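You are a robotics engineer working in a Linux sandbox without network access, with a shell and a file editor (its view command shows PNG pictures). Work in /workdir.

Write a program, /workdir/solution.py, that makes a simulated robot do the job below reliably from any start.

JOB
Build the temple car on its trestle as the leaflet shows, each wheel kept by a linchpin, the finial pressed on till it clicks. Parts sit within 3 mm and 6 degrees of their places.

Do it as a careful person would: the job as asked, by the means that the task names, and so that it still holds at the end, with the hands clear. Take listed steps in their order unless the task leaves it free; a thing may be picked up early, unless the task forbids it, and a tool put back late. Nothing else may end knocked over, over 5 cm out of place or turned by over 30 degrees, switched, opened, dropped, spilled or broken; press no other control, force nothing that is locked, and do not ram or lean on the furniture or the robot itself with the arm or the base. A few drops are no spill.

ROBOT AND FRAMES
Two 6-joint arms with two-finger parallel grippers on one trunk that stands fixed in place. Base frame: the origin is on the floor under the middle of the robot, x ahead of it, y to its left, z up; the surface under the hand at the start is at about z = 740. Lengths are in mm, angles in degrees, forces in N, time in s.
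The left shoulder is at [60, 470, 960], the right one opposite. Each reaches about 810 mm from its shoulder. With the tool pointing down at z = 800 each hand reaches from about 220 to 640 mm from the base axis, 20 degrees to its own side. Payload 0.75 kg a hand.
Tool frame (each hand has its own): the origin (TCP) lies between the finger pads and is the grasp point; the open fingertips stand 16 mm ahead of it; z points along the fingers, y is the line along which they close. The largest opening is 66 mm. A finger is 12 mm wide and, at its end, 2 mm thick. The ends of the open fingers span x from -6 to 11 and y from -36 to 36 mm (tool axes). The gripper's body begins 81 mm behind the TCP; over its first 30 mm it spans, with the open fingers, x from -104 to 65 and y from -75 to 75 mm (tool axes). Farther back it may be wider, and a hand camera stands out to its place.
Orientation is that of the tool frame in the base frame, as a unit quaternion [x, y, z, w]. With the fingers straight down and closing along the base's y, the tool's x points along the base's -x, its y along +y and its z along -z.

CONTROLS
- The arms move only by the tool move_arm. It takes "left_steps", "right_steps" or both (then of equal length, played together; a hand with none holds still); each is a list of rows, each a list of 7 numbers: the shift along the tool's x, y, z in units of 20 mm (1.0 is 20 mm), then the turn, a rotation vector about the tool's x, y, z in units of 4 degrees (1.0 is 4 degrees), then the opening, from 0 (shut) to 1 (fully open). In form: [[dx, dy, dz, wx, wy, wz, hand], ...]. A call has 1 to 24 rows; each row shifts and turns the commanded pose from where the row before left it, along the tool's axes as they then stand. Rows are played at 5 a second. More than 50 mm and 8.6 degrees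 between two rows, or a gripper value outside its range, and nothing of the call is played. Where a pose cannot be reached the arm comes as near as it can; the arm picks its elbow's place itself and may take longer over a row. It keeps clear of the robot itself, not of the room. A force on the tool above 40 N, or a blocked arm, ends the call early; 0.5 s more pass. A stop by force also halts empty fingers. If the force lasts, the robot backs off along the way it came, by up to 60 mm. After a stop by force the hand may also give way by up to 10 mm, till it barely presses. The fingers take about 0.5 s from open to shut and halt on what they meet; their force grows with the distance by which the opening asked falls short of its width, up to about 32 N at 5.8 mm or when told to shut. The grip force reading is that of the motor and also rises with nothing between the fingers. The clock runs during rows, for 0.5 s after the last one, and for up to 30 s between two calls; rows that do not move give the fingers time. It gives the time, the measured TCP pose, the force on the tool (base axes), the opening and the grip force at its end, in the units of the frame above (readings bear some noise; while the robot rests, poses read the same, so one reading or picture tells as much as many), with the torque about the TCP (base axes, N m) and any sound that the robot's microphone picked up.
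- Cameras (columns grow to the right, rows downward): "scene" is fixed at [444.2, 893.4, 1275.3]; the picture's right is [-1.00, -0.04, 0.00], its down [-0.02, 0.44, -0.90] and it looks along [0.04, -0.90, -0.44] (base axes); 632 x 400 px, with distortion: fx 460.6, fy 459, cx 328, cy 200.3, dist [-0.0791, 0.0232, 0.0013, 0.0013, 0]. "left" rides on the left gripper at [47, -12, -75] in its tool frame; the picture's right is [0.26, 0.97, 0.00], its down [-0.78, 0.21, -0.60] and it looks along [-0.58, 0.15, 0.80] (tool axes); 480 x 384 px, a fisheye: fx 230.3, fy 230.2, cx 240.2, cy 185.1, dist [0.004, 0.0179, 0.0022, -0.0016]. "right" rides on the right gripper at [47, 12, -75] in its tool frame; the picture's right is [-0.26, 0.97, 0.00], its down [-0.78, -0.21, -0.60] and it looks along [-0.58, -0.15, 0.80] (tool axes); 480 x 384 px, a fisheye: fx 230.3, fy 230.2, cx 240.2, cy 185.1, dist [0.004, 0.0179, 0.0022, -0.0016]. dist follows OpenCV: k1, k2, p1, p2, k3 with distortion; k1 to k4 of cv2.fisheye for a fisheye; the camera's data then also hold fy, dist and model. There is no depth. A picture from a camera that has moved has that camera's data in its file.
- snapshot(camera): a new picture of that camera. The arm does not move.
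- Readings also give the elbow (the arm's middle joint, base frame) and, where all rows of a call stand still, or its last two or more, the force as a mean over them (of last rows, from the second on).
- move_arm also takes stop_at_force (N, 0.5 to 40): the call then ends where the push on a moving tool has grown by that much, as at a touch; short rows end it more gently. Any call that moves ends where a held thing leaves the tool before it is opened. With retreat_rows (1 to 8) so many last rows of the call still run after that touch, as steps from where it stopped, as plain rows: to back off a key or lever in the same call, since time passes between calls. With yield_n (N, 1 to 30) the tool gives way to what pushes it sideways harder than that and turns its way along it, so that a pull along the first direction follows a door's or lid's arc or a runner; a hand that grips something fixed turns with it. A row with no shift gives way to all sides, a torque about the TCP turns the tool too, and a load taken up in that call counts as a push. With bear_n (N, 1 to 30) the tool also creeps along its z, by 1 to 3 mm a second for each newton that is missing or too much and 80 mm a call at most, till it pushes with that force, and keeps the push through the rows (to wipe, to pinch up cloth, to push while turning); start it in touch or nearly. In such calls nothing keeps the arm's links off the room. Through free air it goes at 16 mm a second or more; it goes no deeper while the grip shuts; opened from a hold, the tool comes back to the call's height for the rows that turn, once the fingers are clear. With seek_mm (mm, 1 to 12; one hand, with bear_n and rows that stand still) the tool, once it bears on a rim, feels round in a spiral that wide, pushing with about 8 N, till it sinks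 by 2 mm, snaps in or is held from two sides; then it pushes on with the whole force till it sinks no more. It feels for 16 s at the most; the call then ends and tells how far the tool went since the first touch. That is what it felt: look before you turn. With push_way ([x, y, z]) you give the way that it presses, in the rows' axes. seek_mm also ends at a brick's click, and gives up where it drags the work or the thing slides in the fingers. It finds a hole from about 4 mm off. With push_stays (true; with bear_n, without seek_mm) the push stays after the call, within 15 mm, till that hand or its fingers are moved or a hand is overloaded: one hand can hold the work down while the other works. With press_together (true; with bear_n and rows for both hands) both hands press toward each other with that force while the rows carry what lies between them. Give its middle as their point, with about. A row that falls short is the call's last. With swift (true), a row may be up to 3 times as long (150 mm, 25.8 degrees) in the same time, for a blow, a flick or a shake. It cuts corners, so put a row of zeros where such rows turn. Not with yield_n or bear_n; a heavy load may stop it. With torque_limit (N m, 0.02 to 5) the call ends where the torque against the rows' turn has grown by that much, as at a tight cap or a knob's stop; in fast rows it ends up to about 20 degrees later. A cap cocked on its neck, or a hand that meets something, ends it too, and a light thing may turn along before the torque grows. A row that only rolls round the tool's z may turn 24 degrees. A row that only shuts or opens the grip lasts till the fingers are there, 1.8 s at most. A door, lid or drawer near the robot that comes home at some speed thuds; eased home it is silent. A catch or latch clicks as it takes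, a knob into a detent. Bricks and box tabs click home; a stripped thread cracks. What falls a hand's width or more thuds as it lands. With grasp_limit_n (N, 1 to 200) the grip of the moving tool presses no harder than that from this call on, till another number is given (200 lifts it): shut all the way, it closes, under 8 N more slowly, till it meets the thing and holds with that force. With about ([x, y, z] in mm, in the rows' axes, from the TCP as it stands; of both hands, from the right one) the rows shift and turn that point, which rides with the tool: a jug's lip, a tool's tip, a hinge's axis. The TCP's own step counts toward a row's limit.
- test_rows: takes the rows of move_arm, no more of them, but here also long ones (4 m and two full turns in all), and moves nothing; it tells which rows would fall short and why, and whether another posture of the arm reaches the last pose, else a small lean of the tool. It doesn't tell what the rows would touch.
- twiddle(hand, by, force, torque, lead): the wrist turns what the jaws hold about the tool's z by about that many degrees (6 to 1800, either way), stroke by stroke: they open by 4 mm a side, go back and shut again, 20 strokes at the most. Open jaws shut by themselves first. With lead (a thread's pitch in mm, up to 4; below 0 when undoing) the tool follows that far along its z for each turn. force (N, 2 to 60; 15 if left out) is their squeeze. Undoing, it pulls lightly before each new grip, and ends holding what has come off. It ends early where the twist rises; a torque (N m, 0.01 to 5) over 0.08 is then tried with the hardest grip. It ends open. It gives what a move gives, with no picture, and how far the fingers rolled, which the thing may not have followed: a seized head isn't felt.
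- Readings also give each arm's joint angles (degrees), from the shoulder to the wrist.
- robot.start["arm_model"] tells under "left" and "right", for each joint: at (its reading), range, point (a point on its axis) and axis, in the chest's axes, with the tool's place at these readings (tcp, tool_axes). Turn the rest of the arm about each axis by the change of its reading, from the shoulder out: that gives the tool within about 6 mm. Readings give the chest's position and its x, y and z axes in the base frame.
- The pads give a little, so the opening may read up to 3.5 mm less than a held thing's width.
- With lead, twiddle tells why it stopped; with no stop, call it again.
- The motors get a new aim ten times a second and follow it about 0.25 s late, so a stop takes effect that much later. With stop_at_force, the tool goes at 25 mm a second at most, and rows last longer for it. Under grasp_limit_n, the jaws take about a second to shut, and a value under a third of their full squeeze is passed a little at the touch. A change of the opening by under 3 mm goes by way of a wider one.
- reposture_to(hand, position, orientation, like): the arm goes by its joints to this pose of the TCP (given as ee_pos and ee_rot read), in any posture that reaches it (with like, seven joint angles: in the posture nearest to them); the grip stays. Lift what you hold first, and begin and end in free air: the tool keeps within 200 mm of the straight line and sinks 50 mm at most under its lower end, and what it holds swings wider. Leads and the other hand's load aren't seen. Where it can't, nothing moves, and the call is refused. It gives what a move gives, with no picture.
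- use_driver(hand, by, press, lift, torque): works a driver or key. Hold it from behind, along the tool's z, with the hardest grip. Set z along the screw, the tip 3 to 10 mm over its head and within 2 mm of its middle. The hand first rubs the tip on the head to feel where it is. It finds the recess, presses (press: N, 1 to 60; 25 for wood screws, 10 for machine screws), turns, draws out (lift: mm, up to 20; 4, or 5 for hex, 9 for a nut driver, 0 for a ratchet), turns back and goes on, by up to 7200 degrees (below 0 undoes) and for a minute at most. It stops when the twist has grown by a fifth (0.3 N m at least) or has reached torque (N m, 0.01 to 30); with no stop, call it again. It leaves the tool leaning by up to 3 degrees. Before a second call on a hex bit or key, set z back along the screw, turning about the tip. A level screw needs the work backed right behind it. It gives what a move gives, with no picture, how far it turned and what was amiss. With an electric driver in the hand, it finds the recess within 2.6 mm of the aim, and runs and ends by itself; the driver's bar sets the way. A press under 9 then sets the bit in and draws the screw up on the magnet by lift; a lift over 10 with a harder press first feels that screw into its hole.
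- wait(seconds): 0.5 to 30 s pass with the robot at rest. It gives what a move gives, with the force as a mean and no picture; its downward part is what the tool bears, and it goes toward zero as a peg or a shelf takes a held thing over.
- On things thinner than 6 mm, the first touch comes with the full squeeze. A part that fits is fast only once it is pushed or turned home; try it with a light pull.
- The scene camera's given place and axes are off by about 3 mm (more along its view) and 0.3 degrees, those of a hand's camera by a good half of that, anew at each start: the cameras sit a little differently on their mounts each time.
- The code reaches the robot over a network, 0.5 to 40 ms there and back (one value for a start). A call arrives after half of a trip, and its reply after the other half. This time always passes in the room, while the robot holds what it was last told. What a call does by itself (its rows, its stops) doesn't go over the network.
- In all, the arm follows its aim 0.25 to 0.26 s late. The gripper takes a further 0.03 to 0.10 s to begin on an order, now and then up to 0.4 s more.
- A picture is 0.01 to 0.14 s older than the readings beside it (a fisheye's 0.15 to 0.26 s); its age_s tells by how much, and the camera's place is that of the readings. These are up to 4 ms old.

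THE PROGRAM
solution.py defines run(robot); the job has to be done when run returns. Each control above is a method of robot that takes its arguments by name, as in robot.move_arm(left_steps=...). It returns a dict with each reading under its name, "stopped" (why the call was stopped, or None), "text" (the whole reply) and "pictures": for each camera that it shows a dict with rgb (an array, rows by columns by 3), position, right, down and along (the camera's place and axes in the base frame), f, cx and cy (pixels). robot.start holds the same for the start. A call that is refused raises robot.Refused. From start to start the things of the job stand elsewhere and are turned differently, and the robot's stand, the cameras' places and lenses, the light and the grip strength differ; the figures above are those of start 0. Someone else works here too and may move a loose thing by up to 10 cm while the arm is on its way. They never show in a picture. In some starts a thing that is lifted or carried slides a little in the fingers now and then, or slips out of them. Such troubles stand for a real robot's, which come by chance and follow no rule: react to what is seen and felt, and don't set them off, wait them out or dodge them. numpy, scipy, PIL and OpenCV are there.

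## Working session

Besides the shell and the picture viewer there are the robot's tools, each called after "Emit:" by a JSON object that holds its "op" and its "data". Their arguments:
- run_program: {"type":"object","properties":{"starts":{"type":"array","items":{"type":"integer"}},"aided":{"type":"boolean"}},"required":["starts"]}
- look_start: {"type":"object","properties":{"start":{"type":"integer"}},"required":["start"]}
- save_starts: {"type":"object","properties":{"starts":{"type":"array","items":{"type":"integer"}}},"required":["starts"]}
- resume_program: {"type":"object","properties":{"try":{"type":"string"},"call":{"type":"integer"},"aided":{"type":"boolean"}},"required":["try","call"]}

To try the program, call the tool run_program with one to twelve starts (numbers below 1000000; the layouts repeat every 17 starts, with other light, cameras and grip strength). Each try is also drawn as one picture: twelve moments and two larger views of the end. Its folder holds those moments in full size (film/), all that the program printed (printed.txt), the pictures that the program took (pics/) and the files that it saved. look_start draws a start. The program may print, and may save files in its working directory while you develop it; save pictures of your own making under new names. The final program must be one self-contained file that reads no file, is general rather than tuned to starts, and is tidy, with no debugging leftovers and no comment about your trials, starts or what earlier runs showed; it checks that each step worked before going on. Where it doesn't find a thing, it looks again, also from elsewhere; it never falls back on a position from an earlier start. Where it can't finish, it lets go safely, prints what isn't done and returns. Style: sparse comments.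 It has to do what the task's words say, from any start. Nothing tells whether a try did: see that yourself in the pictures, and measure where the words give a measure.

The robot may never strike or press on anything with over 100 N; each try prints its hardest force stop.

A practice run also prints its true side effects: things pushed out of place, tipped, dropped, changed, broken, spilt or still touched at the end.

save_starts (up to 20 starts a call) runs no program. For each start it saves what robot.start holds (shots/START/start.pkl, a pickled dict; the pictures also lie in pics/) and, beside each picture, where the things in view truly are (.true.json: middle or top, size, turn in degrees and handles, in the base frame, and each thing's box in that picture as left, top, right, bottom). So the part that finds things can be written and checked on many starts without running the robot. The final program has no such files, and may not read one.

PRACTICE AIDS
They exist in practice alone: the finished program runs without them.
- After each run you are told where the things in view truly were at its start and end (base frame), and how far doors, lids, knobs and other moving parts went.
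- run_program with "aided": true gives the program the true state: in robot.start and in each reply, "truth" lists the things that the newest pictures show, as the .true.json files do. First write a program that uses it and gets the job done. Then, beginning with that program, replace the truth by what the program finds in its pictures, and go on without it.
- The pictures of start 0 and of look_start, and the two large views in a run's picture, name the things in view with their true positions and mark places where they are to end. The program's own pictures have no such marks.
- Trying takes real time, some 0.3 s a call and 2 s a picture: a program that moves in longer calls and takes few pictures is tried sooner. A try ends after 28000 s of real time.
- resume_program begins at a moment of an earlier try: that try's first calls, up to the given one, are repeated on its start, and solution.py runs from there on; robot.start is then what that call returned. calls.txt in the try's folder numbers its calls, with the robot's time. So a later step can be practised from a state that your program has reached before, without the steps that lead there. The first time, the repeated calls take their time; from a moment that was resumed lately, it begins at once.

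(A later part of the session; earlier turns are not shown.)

```bash
cd /workdir && ls -la && ls src dev tmp runs
```

```text
total 48
drwxr-xr-x  9 agent agent 4096 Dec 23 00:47 .
drwxr-xr-x 22 root  root  4096 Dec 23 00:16 ..
drwxr-xr-x  2 agent agent 4096 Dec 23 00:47 dev
drwxr-xr-x  2 agent agent 4096 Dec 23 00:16 pics
drwxr-xr-x 11 agent agent 4096 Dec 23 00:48 runs
drwxr-xr-x 19 agent agent 4096 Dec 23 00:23 shots
-rw-r--r--  1 agent agent 3780 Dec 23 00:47 solution.py
drwxr-xr-x  2 agent agent 4096 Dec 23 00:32 src
drwxr-xr-x  3 agent agent 4096 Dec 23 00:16 start0
drwxr-xr-x  2 agent agent 4096 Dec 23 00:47 tmp
-rw-r--r--  1 agent agent 1853 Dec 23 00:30 tools.py
dev:
P1.json
bundle.py
env.py
exp1.py
exp2.py
exp3.py
exp4.py
exp5.py
geo.py
kin0.py

runs:
002_start1
003_start0
004_start0
005_start0
006_start0
007_start1
007_start2
007_start3
008_start0

src:
a_base.py
b_shapes.py
d_vision.py

tmp:
a.png
b.png
ba0.py
c1.py
c2.py
fit1.py
fit2.py
kin1.py
m0.png
m1.png
m2.png
m3.png
poses4.pkl
poses4b.pkl
scenes0.png
scenes1.png
scenes2.png
tri.py
```

```bash
cd /workdir && cat src/a_base.py src/b_shapes.py src/d_vision.py
```

```text
"""Builds the temple car with two arms, guided by edge models of the parts in the hand cameras."""
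import itertools

import cv2
import numpy as np
from scipy.spatial.transform import Rotation

EX, EY, EZ = np.eye(3)
DEG = np.pi / 180
SIDE = {'left': 1, 'right': -1}
CORNERS = [(1, 1), (1, -1), (-1, 1), (-1, -1)]
norm = np.linalg.norm


class Trouble(Exception):
    """A step did not work and has to be tried anew."""


def unit(v):
    v = np.asarray(v, float)
    return v / np.maximum(norm(v, axis=-1, keepdims=True), 1e-12)


def skew(v):
    return np.array([[0, -v[2], v[1]], [v[2], 0, -v[0]], [-v[1], v[0], 0]])


def rot(v):
    a = norm(v)
    if a < 1e-12:
        return np.eye(3)
    k = skew(np.asarray(v) / a)
    return np.eye(3) + np.sin(a) * k + (1 - np.cos(a)) * k @ k


def rotvec(m):
    return Rotation.from_matrix(m[:3, :3]).as_rotvec()


def angle(a, b):
    return np.arctan2(norm(skew(a) @ b), np.dot(a, b))


def swing(a, b):
    """The shortest turn that takes direction a to direction b."""
    axis = skew(a) @ b
    if norm(axis) < 1e-9:
        axis = skew(a) @ (EX if abs(a[0]) < 0.9 else EY)
    return rot(unit(axis) * angle(a, b))


def frame(p=(0, 0, 0), r=np.eye(3)):
    t = np.eye(4)
    t[:3, :3], t[:3, 3] = r, p
    return t


def inv(t):
    return frame(-t[:3, :3].T @ t[:3, 3], t[:3, :3].T)


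def apply(t, x):
    return np.asarray(x, float) @ t[:3, :3].T + t[:3, 3]


def shifted(t, d):
    return frame(t[:3, 3] + d, t[:3, :3])


def nudged(t, d):
    """Shifts t by d[:3] and turns it about its own origin by d[3:], in the outer frame's axes."""
    return frame(t[:3, 3] + d[:3], rot(d[3:]) @ t[:3, :3])


def offset(a, b):
    """The nudge that takes b to a."""
    return np.r_[a[:3, 3] - b[:3, 3], rotvec(a[:3, :3] @ b[:3, :3].T)]


def spread(shift, turn):
    """Covariance of a nudge from its deviations in mm and degrees."""
    return np.diag(np.r_[np.ones(3) * shift, np.ones(3) * turn * DEG] ** 2)


# ---------------------------------------------------------------- shapes

PAINTS = {
    'none': (110, 100, 80), 'mat': (175, 160, 120), 'table': (125, 78, 45), 'teak': (118, 72, 38),
    'beech': (200, 150, 85), 'red': (185, 40, 28), 'yellow': (205, 145, 20), 'green': (45, 100, 48),
    'pink': (210, 85, 120), 'white': (210, 195, 165), 'orange': (210, 80, 22), 'blue': (48, 68, 140),
    'gold': (190, 125, 22), 'black': (42, 36, 28), 'hole': (55, 25, 12), 'hand': (35, 32, 28)}
PAINT = {name: i for i, name in enumerate(PAINTS)}
PALETTE = np.array(list(PAINTS.values()), float) / PAINTS['mat']


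class Lathe:
    """A turned shape: (radius, height, paint from here on), running upward on the outside."""

    def __init__(self, profile, at=np.eye(4)):
        self.at = at
        self.r, self.z = np.array([p[:2] for p in profile], float).T
        names = itertools.accumulate((p[2:] for p in profile[:-1]), lambda a, b: b or a)
        self.paint = np.array([PAINT[n[0]] for n in names])
        self.dr, self.dz = np.diff(self.r), np.diff(self.z)
        self.length = np.hypot(self.dr, self.dz)
        self.nr, self.nz = self.dz / self.length, -self.dr / self.length
        self.middle = EZ * (self.z.min() + self.z.max()) / 2
        self.radius = np.hypot(self.r, self.z - self.middle[2]).max()

    def cast(self, o, d):
        nr, nz = self.nr, self.nz
        c0 = nr * self.r[:-1] + nz * (self.z[:-1] - o[2])
        c1 = -nz * d[:, 2:]
        dd, od, oo = (d[:, :2] ** 2).sum(1)[:, None], (d[:, :2] @ o[:2])[:, None], o[:2] @ o[:2]
        a, b, c = nr ** 2 * dd - c1 ** 2, nr ** 2 * od - c0 * c1, nr ** 2 * oo - c0 ** 2
        with np.errstate(all='ignore'):
            root = np.where(np.abs(nr) < 1e-6, 0, np.sqrt(b * b - a * c))
            t = (-b - np.sign(nr) * root) / a
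            r = np.sqrt(dd * t * t + 2 * od * t + oo) - self.r[:-1]
            z = o[2] + t * d[:, 2:] - self.z[:-1]
            s = (r * self.dr + z * self.dz) / self.length ** 2
            t = np.where((t > 0) & (s >= 0) & (s <= 1) & (np.abs(r * nr + z * nz) < 1e-3), t, np.inf)
        k, t = t.argmin(1), t.min(1)
        out = unit(o[:2] + np.minimum(t, 1e5)[:, None] * d[:, :2])
        return t, self.paint[k], np.c_[out * nr[k, None], nz[k]]

    def edges(self, o, pitch):
        step = pitch * norm(o - self.middle)
        far, way = np.hypot(*o[:2]) + 1e-9, np.arctan2(o[1], o[0])
        lean = self.nz * (o[2] - self.z[:-1]) - self.nr * self.r[:-1]
        points, tangents = [np.zeros((0, 3))], [np.zeros((0, 3))]
        for k in np.flatnonzero(self.r > 0.3):
            i, j = max(k - 1, 0), min(k, len(lean) - 1)
            count = max(8, int(2 * np.pi * self.r[k] / step))
            a = (np.arange(count) + 0.37 * k) * 2 * np.pi / count
            seen = self.nr[[i, j], None] * far * np.cos(a) + lean[[i, j], None] > 0
            marked = i == j or self.paint[i] != self.paint[j] or \
                self.nr[i] * self.nr[j] + self.nz[i] * self.nz[j] < 0.3
            a = a[seen.any(0) if marked else seen[0] != seen[1]] + way
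            points.append(np.c_[self.r[k] * np.cos(a), self.r[k] * np.sin(a), 0 * a + self.z[k]])
            tangents.append(np.c_[-np.sin(a), np.cos(a), 0 * a])
        for k in np.flatnonzero(np.abs(lean) < np.abs(self.nr) * far):
            count = int(self.length[k] / step + 0.7)
            for sign in (1, -1):
                a = way + sign * np.arccos(-lean[k] / (self.nr[k] * far))
                out = np.array([np.cos(a), np.sin(a), 0])
                along = out * self.dr[k] + EZ * self.dz[k]
                s = (np.arange(count) + 0.5)[:, None] / max(count, 1)
                points.append(out * self.r[k] + EZ * self.z[k] + s * along)
                tangents.append(0 * s + along / self.length[k])
        return np.vstack(points), np.vstack(tangents)

    def distance(self, x):
        r = np.hypot(x[:, 0], x[:, 1])[:, None] - np.maximum(self.r[:-1], self.r[1:])
        z = np.abs(x[:, 2:] - self.z[:-1] - self.dz / 2) - np.abs(self.dz) / 2
        return (np.hypot(np.maximum(r, 0), np.maximum(z, 0)) + np.minimum(np.maximum(r, z), 0)).min(1)


class Box:
    def __init__(self, x, y, z, paint, top=None):
        span = np.sort(np.array([x, y, z], float))
        self.at, self.half = frame(span.mean(1)), np.diff(span)[:, 0] / 2
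        self.paint, self.top = PAINT[paint], PAINT[top or paint]
        self.middle, self.radius = np.zeros(3), norm(self.half)

    def cast(self, o, d):
        with np.errstate(all='ignore'):
            mid, wide = -o / d, self.half / np.abs(d)
            near, far = mid - wide, (mid + wide).min(1)
        normal, near = -np.eye(3)[near.argmax(1)] * np.sign(d), near.max(1)
        return (np.where((near > 0) & (near < far), near, np.inf),
                np.where(normal[:, 2] > 0, self.top, self.paint), normal)

    def edges(self, o, pitch):
        step = 1.5 * pitch * max(norm(o), self.radius)
        points, tangents = [], []
        for k in range(3):
            count = int(2 * self.half[k] / step)
            s = (2 * np.arange(count) + 1) / max(count, 1) - 1
            for a, b in CORNERS:
                if a * o[k - 2] > self.half[k - 2] or b * o[k - 1] > self.half[k - 1]:
                    points.append(np.roll(np.c_[s, 0 * s + a, 0 * s + b], k, 1) * self.half)
                    tangents.append(np.tile(np.eye(3)[k], (count, 1)))
        return np.vstack(points + [np.zeros((0, 3))]), np.vstack(tangents + [np.zeros((0, 3))])

    def distance(self, x):
        q = np.abs(x) - self.half
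        return norm(np.maximum(q, 0), axis=1) + np.minimum(q.max(1), 0)


class CrossHole(Lathe):
    """The mouth of an upright hole in a round bar that runs along y."""

    def __init__(self, bore, bar, at):
        super().__init__([(bore, bar + 0.02, 'hole'), (0, bar + 0.02)], at)
        self.bar = bar

    def edges(self, o, pitch):
        points, tangents = super().edges(o, pitch / 2)
        points[:, 2] = np.sqrt(self.bar ** 2 - points[:, 0] ** 2) + 0.02
        return points, tangents


class Thing:
    def __init__(self, name, shapes, pose=None):
        self.name, self.shapes, self.pose = name, shapes, pose


def cast(things, eye, rays):
    """Distance, paint, surface normal and index of the first thing on each ray."""
    far, paint = np.full(len(rays), np.inf), np.zeros(len(rays), int)
    normal, which = np.tile(EZ, (len(rays), 1)), np.full(len(rays), -1)
    for n, thing in enumerate(things):
        for shape in thing.shapes:
            at = thing.pose @ shape.at
            to = apply(at, shape.middle) - eye
            gap = to @ to - shape.radius ** 2
            k = np.flatnonzero(rays @ to > np.sqrt(gap)) if gap > 0 else np.arange(len(rays))
            if len(k):
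                t, p, m = shape.cast((eye - at[:3, 3]) @ at[:3, :3], rays[k] @ at[:3, :3])
                hit = t < far[k]
                k = k[hit]
                far[k], paint[k], normal[k], which[k] = t[hit], p[hit], m[hit] @ at[:3, :3].T, n
    return far, paint, normal, which


def shaded(paint, normal):
    return PALETTE[paint] * (0.68 + 0.32 * normal[:, 2:])


# ---------------------------------------------------------------- pictures

def tone(rgb):
    """Log brightness and two colour ratios."""
    rgb = rgb + 0.05
    total = rgb.sum(-1)
    return np.stack([0.3 * np.log(total), 1.2 * (rgb[..., 0] - rgb[..., 1]) / total,
                     1.2 * (rgb[..., 1] - rgb[..., 2]) / total], -1)


def lookup(image, uv):
    flat = np.asarray(uv, np.float32).reshape(-1, 2)
    rows = np.resize(flat, (len(flat) // 1024 + 1, 1024, 2))
    out = cv2.remap(image, rows, None, cv2.INTER_LINEAR, borderMode=cv2.BORDER_REPLICATE)
    return out.reshape((-1,) + image.shape[2:])[:len(flat)].reshape(uv.shape[:-1] + image.shape[2:])


class View:
    """A picture with the pose of its camera."""

    def __init__(self, picture):
        self.raw = np.asarray(picture['rgb'])
        axes = np.c_[picture['right'], picture['down'], picture['along']]
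        self.pose = frame(picture['position'], Rotation.from_matrix(axes).as_matrix())
        self.f = np.array([picture['f'], picture.get('fy', picture['f'])])
        self.centre = np.array([picture['cx'], picture['cy']])
        self.dist = np.r_[picture.get('dist', []), np.zeros(5)][:5]
        self.fisheye = picture.get('model') == 'fisheye'
        self.size = np.array(self.raw.shape[1::-1])
        self.usable = np.zeros(self.raw.shape[:2], np.uint8)
        self.usable[3:-3, 3:-3] = 1
        if self.fisheye:
            rim = cv2.morphologyEx((self.raw.max(2) < 6).astype(np.uint8), cv2.MORPH_OPEN, np.ones((7, 7)))
            v, u = np.indices(rim.shape)
            rim[np.hypot(u - self.centre[0], v - self.centre[1]) < 0.95 * self.f[0]] = 0
            self.usable[cv2.dilate(rim, np.ones((13, 13))) > 0] = 0
        self.balance(PAINTS['mat'])

    def balance(self, mat):
        self.rgb = (self.raw / np.asarray(mat)).astype(np.float32)
        self.tone = tone(cv2.GaussianBlur(self.rgb, (0, 0), 0.7))

    def pixels(self, x):
        x = apply(inv(self.pose), x)
        k = self.dist
        if self.fisheye:
            r = np.hypot(x[..., 0], x[..., 1]) + 1e-12
            a = np.minimum(np.arctan2(r, x[..., 2]), 1.6)
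            s = a * a
            xy = x[..., :2] * (a * (1 + s * (k[0] + s * (k[1] + s * (k[2] + s * k[3])))) / r)[..., None]
        else:
            u, v = np.moveaxis(np.clip(x[..., :2] / np.maximum(x[..., 2:], 1e-6), -1.5, 1.5), -1, 0)
            s = u * u + v * v
            g = 1 + s * (k[0] + s * (k[1] + s * k[4]))
            xy = np.stack([u * g + 2 * k[2] * u * v + k[3] * (s + 2 * u * u),
                           v * g + 2 * k[3] * u * v + k[2] * (s + 2 * v * v)], -1)
        return xy * self.f + self.centre

    def rays(self, uv):
        xy = ((np.asarray(uv, float) - self.centre) / self.f).reshape(-1, 1, 2)
        if self.fisheye:
            xy = cv2.fisheye.undistortPoints(xy, np.eye(3), self.dist[:4])
        else:
            xy = cv2.undistortPoints(xy, np.eye(3), self.dist)
        return unit(np.c_[xy[:, 0], np.ones(len(xy))]) @ self.pose[:3, :3].T

    def shows(self, uv):
        k = np.clip(np.rint(uv), 0, self.size - 1).astype(int)
        return self.usable[k[..., 1], k[..., 0]] > 0


class Outline:
    """The edges of some things that a view should show, with the colours expected on both sides."""

    def __init__(self, view, things, scene, pitch=3.0):
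        self.view = view
        eye, pixel = view.pose[:3, 3], 1 / view.f[0]
        points, tangents, owner = [], [], []
        for thing in things:
            for shape in thing.shapes:
                at = thing.pose @ shape.at
                x, t = shape.edges((eye - at[:3, 3]) @ at[:3, :3], pitch * pixel)
                owner.append(np.full(len(x), len(points)))
                points.append(apply(at, x))
                tangents.append(t @ at[:3, :3].T)
        x, t, owner = np.vstack(points), np.vstack(tangents), np.concatenate(owner)
        keep = view.shows(view.pixels(x))
        x, t, owner = x[keep], t[keep], owner[keep]
        far = norm(x - eye, axis=1)
        ray = (x - eye) / far[:, None]
        side = unit(np.cross(t, ray))
        depth, paint, normal, _ = cast(scene, eye, unit(np.vstack([ray + s * pixel * side for s in (0, -1.2, 1.2)])))
        depth, colour = depth.reshape(3, -1), shaded(paint, normal).reshape(3, -1, 3)
        paint = paint.reshape(3, -1)
        jump = tone(colour[2]) - tone(colour[1])
        keep = (depth[0] > far - 0.7) & (norm(jump, axis=1) > 0.05) & (np.abs((t * ray).sum(1)) < 0.97)
        self.x, self.side, self.jump = x[keep], (side * far[:, None] * pixel)[keep], jump[keep]
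        self.paint, self.owner = paint[1:, keep], owner[keep]

    def project(self, x, move=np.eye(4)):
        uv = self.view.pixels(x)
        return uv, unit(self.view.pixels(x + self.side @ move[:3, :3].T) - uv)

    def slopes(self, x, pivot):
        """How each point's pixel moves with a nudge about the pivot."""
        uv = self.view.pixels(x)
        j = np.stack([(self.view.pixels(x + 0.01 * e) - uv) / 0.01 for e in np.eye(3)], -1)
        return np.concatenate([j, np.cross((x - pivot)[:, None], j)], -1)

    def search(self, uv, normal, reach):
        """How far off, along its normal, the picture shows each edge, and how clearly."""
        s = np.arange(-np.ceil(reach) - 1.5, np.ceil(reach) + 1.6, 0.5)
        along = normal[:, ::-1] * (1, -1)
        at = uv[:, None, None] + normal[:, None, None] * s[:, None, None] + along[:, None, None] * [[-0.8], [0.8]]
        line = lookup(self.view.rgb, at).mean(2)
        shade = tone(line)
        jump, s = shade[:, 4:] - shade[:, :-4], s[2:-2]
        want = norm(self.jump, axis=1)[:, None]
        match = (jump * (self.jump / want)[:, None]).sum(2)
        match *= np.clip(match / (norm(jump, axis=2) + 1e-6), 0, 1) ** 2
        quality = np.clip(match / (0.45 * want + 0.02), 0, 1.5)
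        slope = norm(line[:, 3:-1] - line[:, 1:-3] + 0.5 * (line[:, 4:] - line[:, :-4]), axis=2)
        peak = (slope[:, 1:-1] >= slope[:, :-2]) & (slope[:, 1:-1] > slope[:, 2:])
        k = 1 + (peak * quality[:, 1:-1] * np.exp(-0.5 * (s[1:-1] / reach) ** 2)).argmax(1)
        i = np.arange(len(uv))
        a, b, c = slope[i, k - 1], slope[i, k], slope[i, k + 1]
        miss = s[k] + 0.25 * np.clip((c - a) / np.maximum(2 * b - a - c, 1e-6), -1, 1)
        good = peak[i, k - 1] & self.view.shows(uv + normal * miss[:, None])
        return miss, good * np.clip((quality[i, k] - 0.2) / 0.5, 0, 1)


class Fit:
    """Moves outlines, as one rigid body, onto the edges in their pictures."""

    def __init__(self, outlines, pivot, cov, start=np.zeros(6)):
        self.outlines = [o for o in outlines if len(o.x)]
        self.pivot, self.prior, self.cov = np.array(pivot, float), cov, cov
        self.nudge, self.info = np.array(start), np.zeros((6, 6))
        self.share, self.count = 0.0, 0.0

    @property
    def move(self):
        return nudged(frame(self.pivot), self.nudge) @ frame(-self.pivot)

    def rough(self, draws=1500):
        """Random search within the prior, on pictures that are blurred less and less."""
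        if not self.outlines:
            return self
        rng = np.random.default_rng(0)
        sets = []
        for o in self.outlines:
            k = rng.permutation(len(o.x))[:400 // len(self.outlines)]
            uv, normal = o.project(o.x)
            want = norm(o.jump[k], axis=1)[:, None]
            sets.append((o.view, uv[k], normal[k], o.slopes(o.x[k], self.pivot), o.jump[k] / want / (want + 0.1)))
        mean, cov, stiff = self.nudge, self.prior, np.linalg.inv(self.prior)
        for _ in range(5):
            tries = np.vstack([mean, rng.multivariate_normal(mean, cov, draws, method='eigh')])
            score = -0.004 * np.einsum('ni,ij,nj->n', tries, stiff, tries)
            for view, uv, normal, slopes, jump in sets:
                at = uv + (tries @ slopes.reshape(-1, 6).T).reshape(len(tries), -1, 2)
                blur = float(np.clip(0.2 * np.median(at.std(0)), 1, 4))
                image = cv2.GaussianBlur(view.tone, (0, 0), 0.7 * blur)
                seen = lookup(image, at + normal * blur) - lookup(image, at - normal * blur)
                match = np.einsum('nki,ki->nk', seen, jump.astype(np.float32))
                match *= np.abs(match) / (norm(seen, axis=2) * norm(jump, axis=1) + 1e-6)
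                score += (np.clip(match, -0.2, 0.6) * view.shows(at)).mean(1) / len(sets)
            best = tries[np.argsort(-score)[:25]]
            mean, cov = best[0], 0.7 * (best - best[0]).T @ (best - best[0]) / len(best) + 0.02 * cov
            draws = 500
        self.nudge = mean
        return self

    def fine(self, reaches=(4, 2.5, 1.5)):
        stiff = np.linalg.inv(self.prior)
        for reach in reaches if self.outlines else ():
            rows, move = [], self.move
            for o in self.outlines:
                x = apply(move, o.x)
                o.uv, o.normal = o.project(x, move)
                o.miss, o.clear = o.search(o.uv, o.normal, reach)
                j = np.einsum('ni,nij->nj', o.normal, o.slopes(x, self.pivot + self.nudge[:3]))
                rows.append(np.c_[j, o.miss, o.clear, np.minimum(norm(o.jump, axis=1) / 0.25, 1)])
            rows = np.vstack(rows)
            j, (miss, clear, bold) = rows[:, :6], rows[:, 6:].T
            step = np.zeros(6)
            for scale in np.geomspace(reach / 2, max(reach / 5, 0.5), 5):
                w = clear * bold / (1 + ((miss - j @ step) / scale) ** 2) ** 1.5
                self.info = (j.T * w) @ j / EDGE_NOISE ** 2
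                self.cov = np.linalg.inv(self.info + stiff)
                step = self.cov @ ((j.T * w) @ miss / EDGE_NOISE ** 2 - stiff @ self.nudge)
            self.nudge = self.nudge + step
            self.count = float((bold * clear * (np.abs(miss - j @ step) < 1)).sum())
            self.share = self.count / bold.sum()
        return self


EDGE_NOISE = 1.0
```

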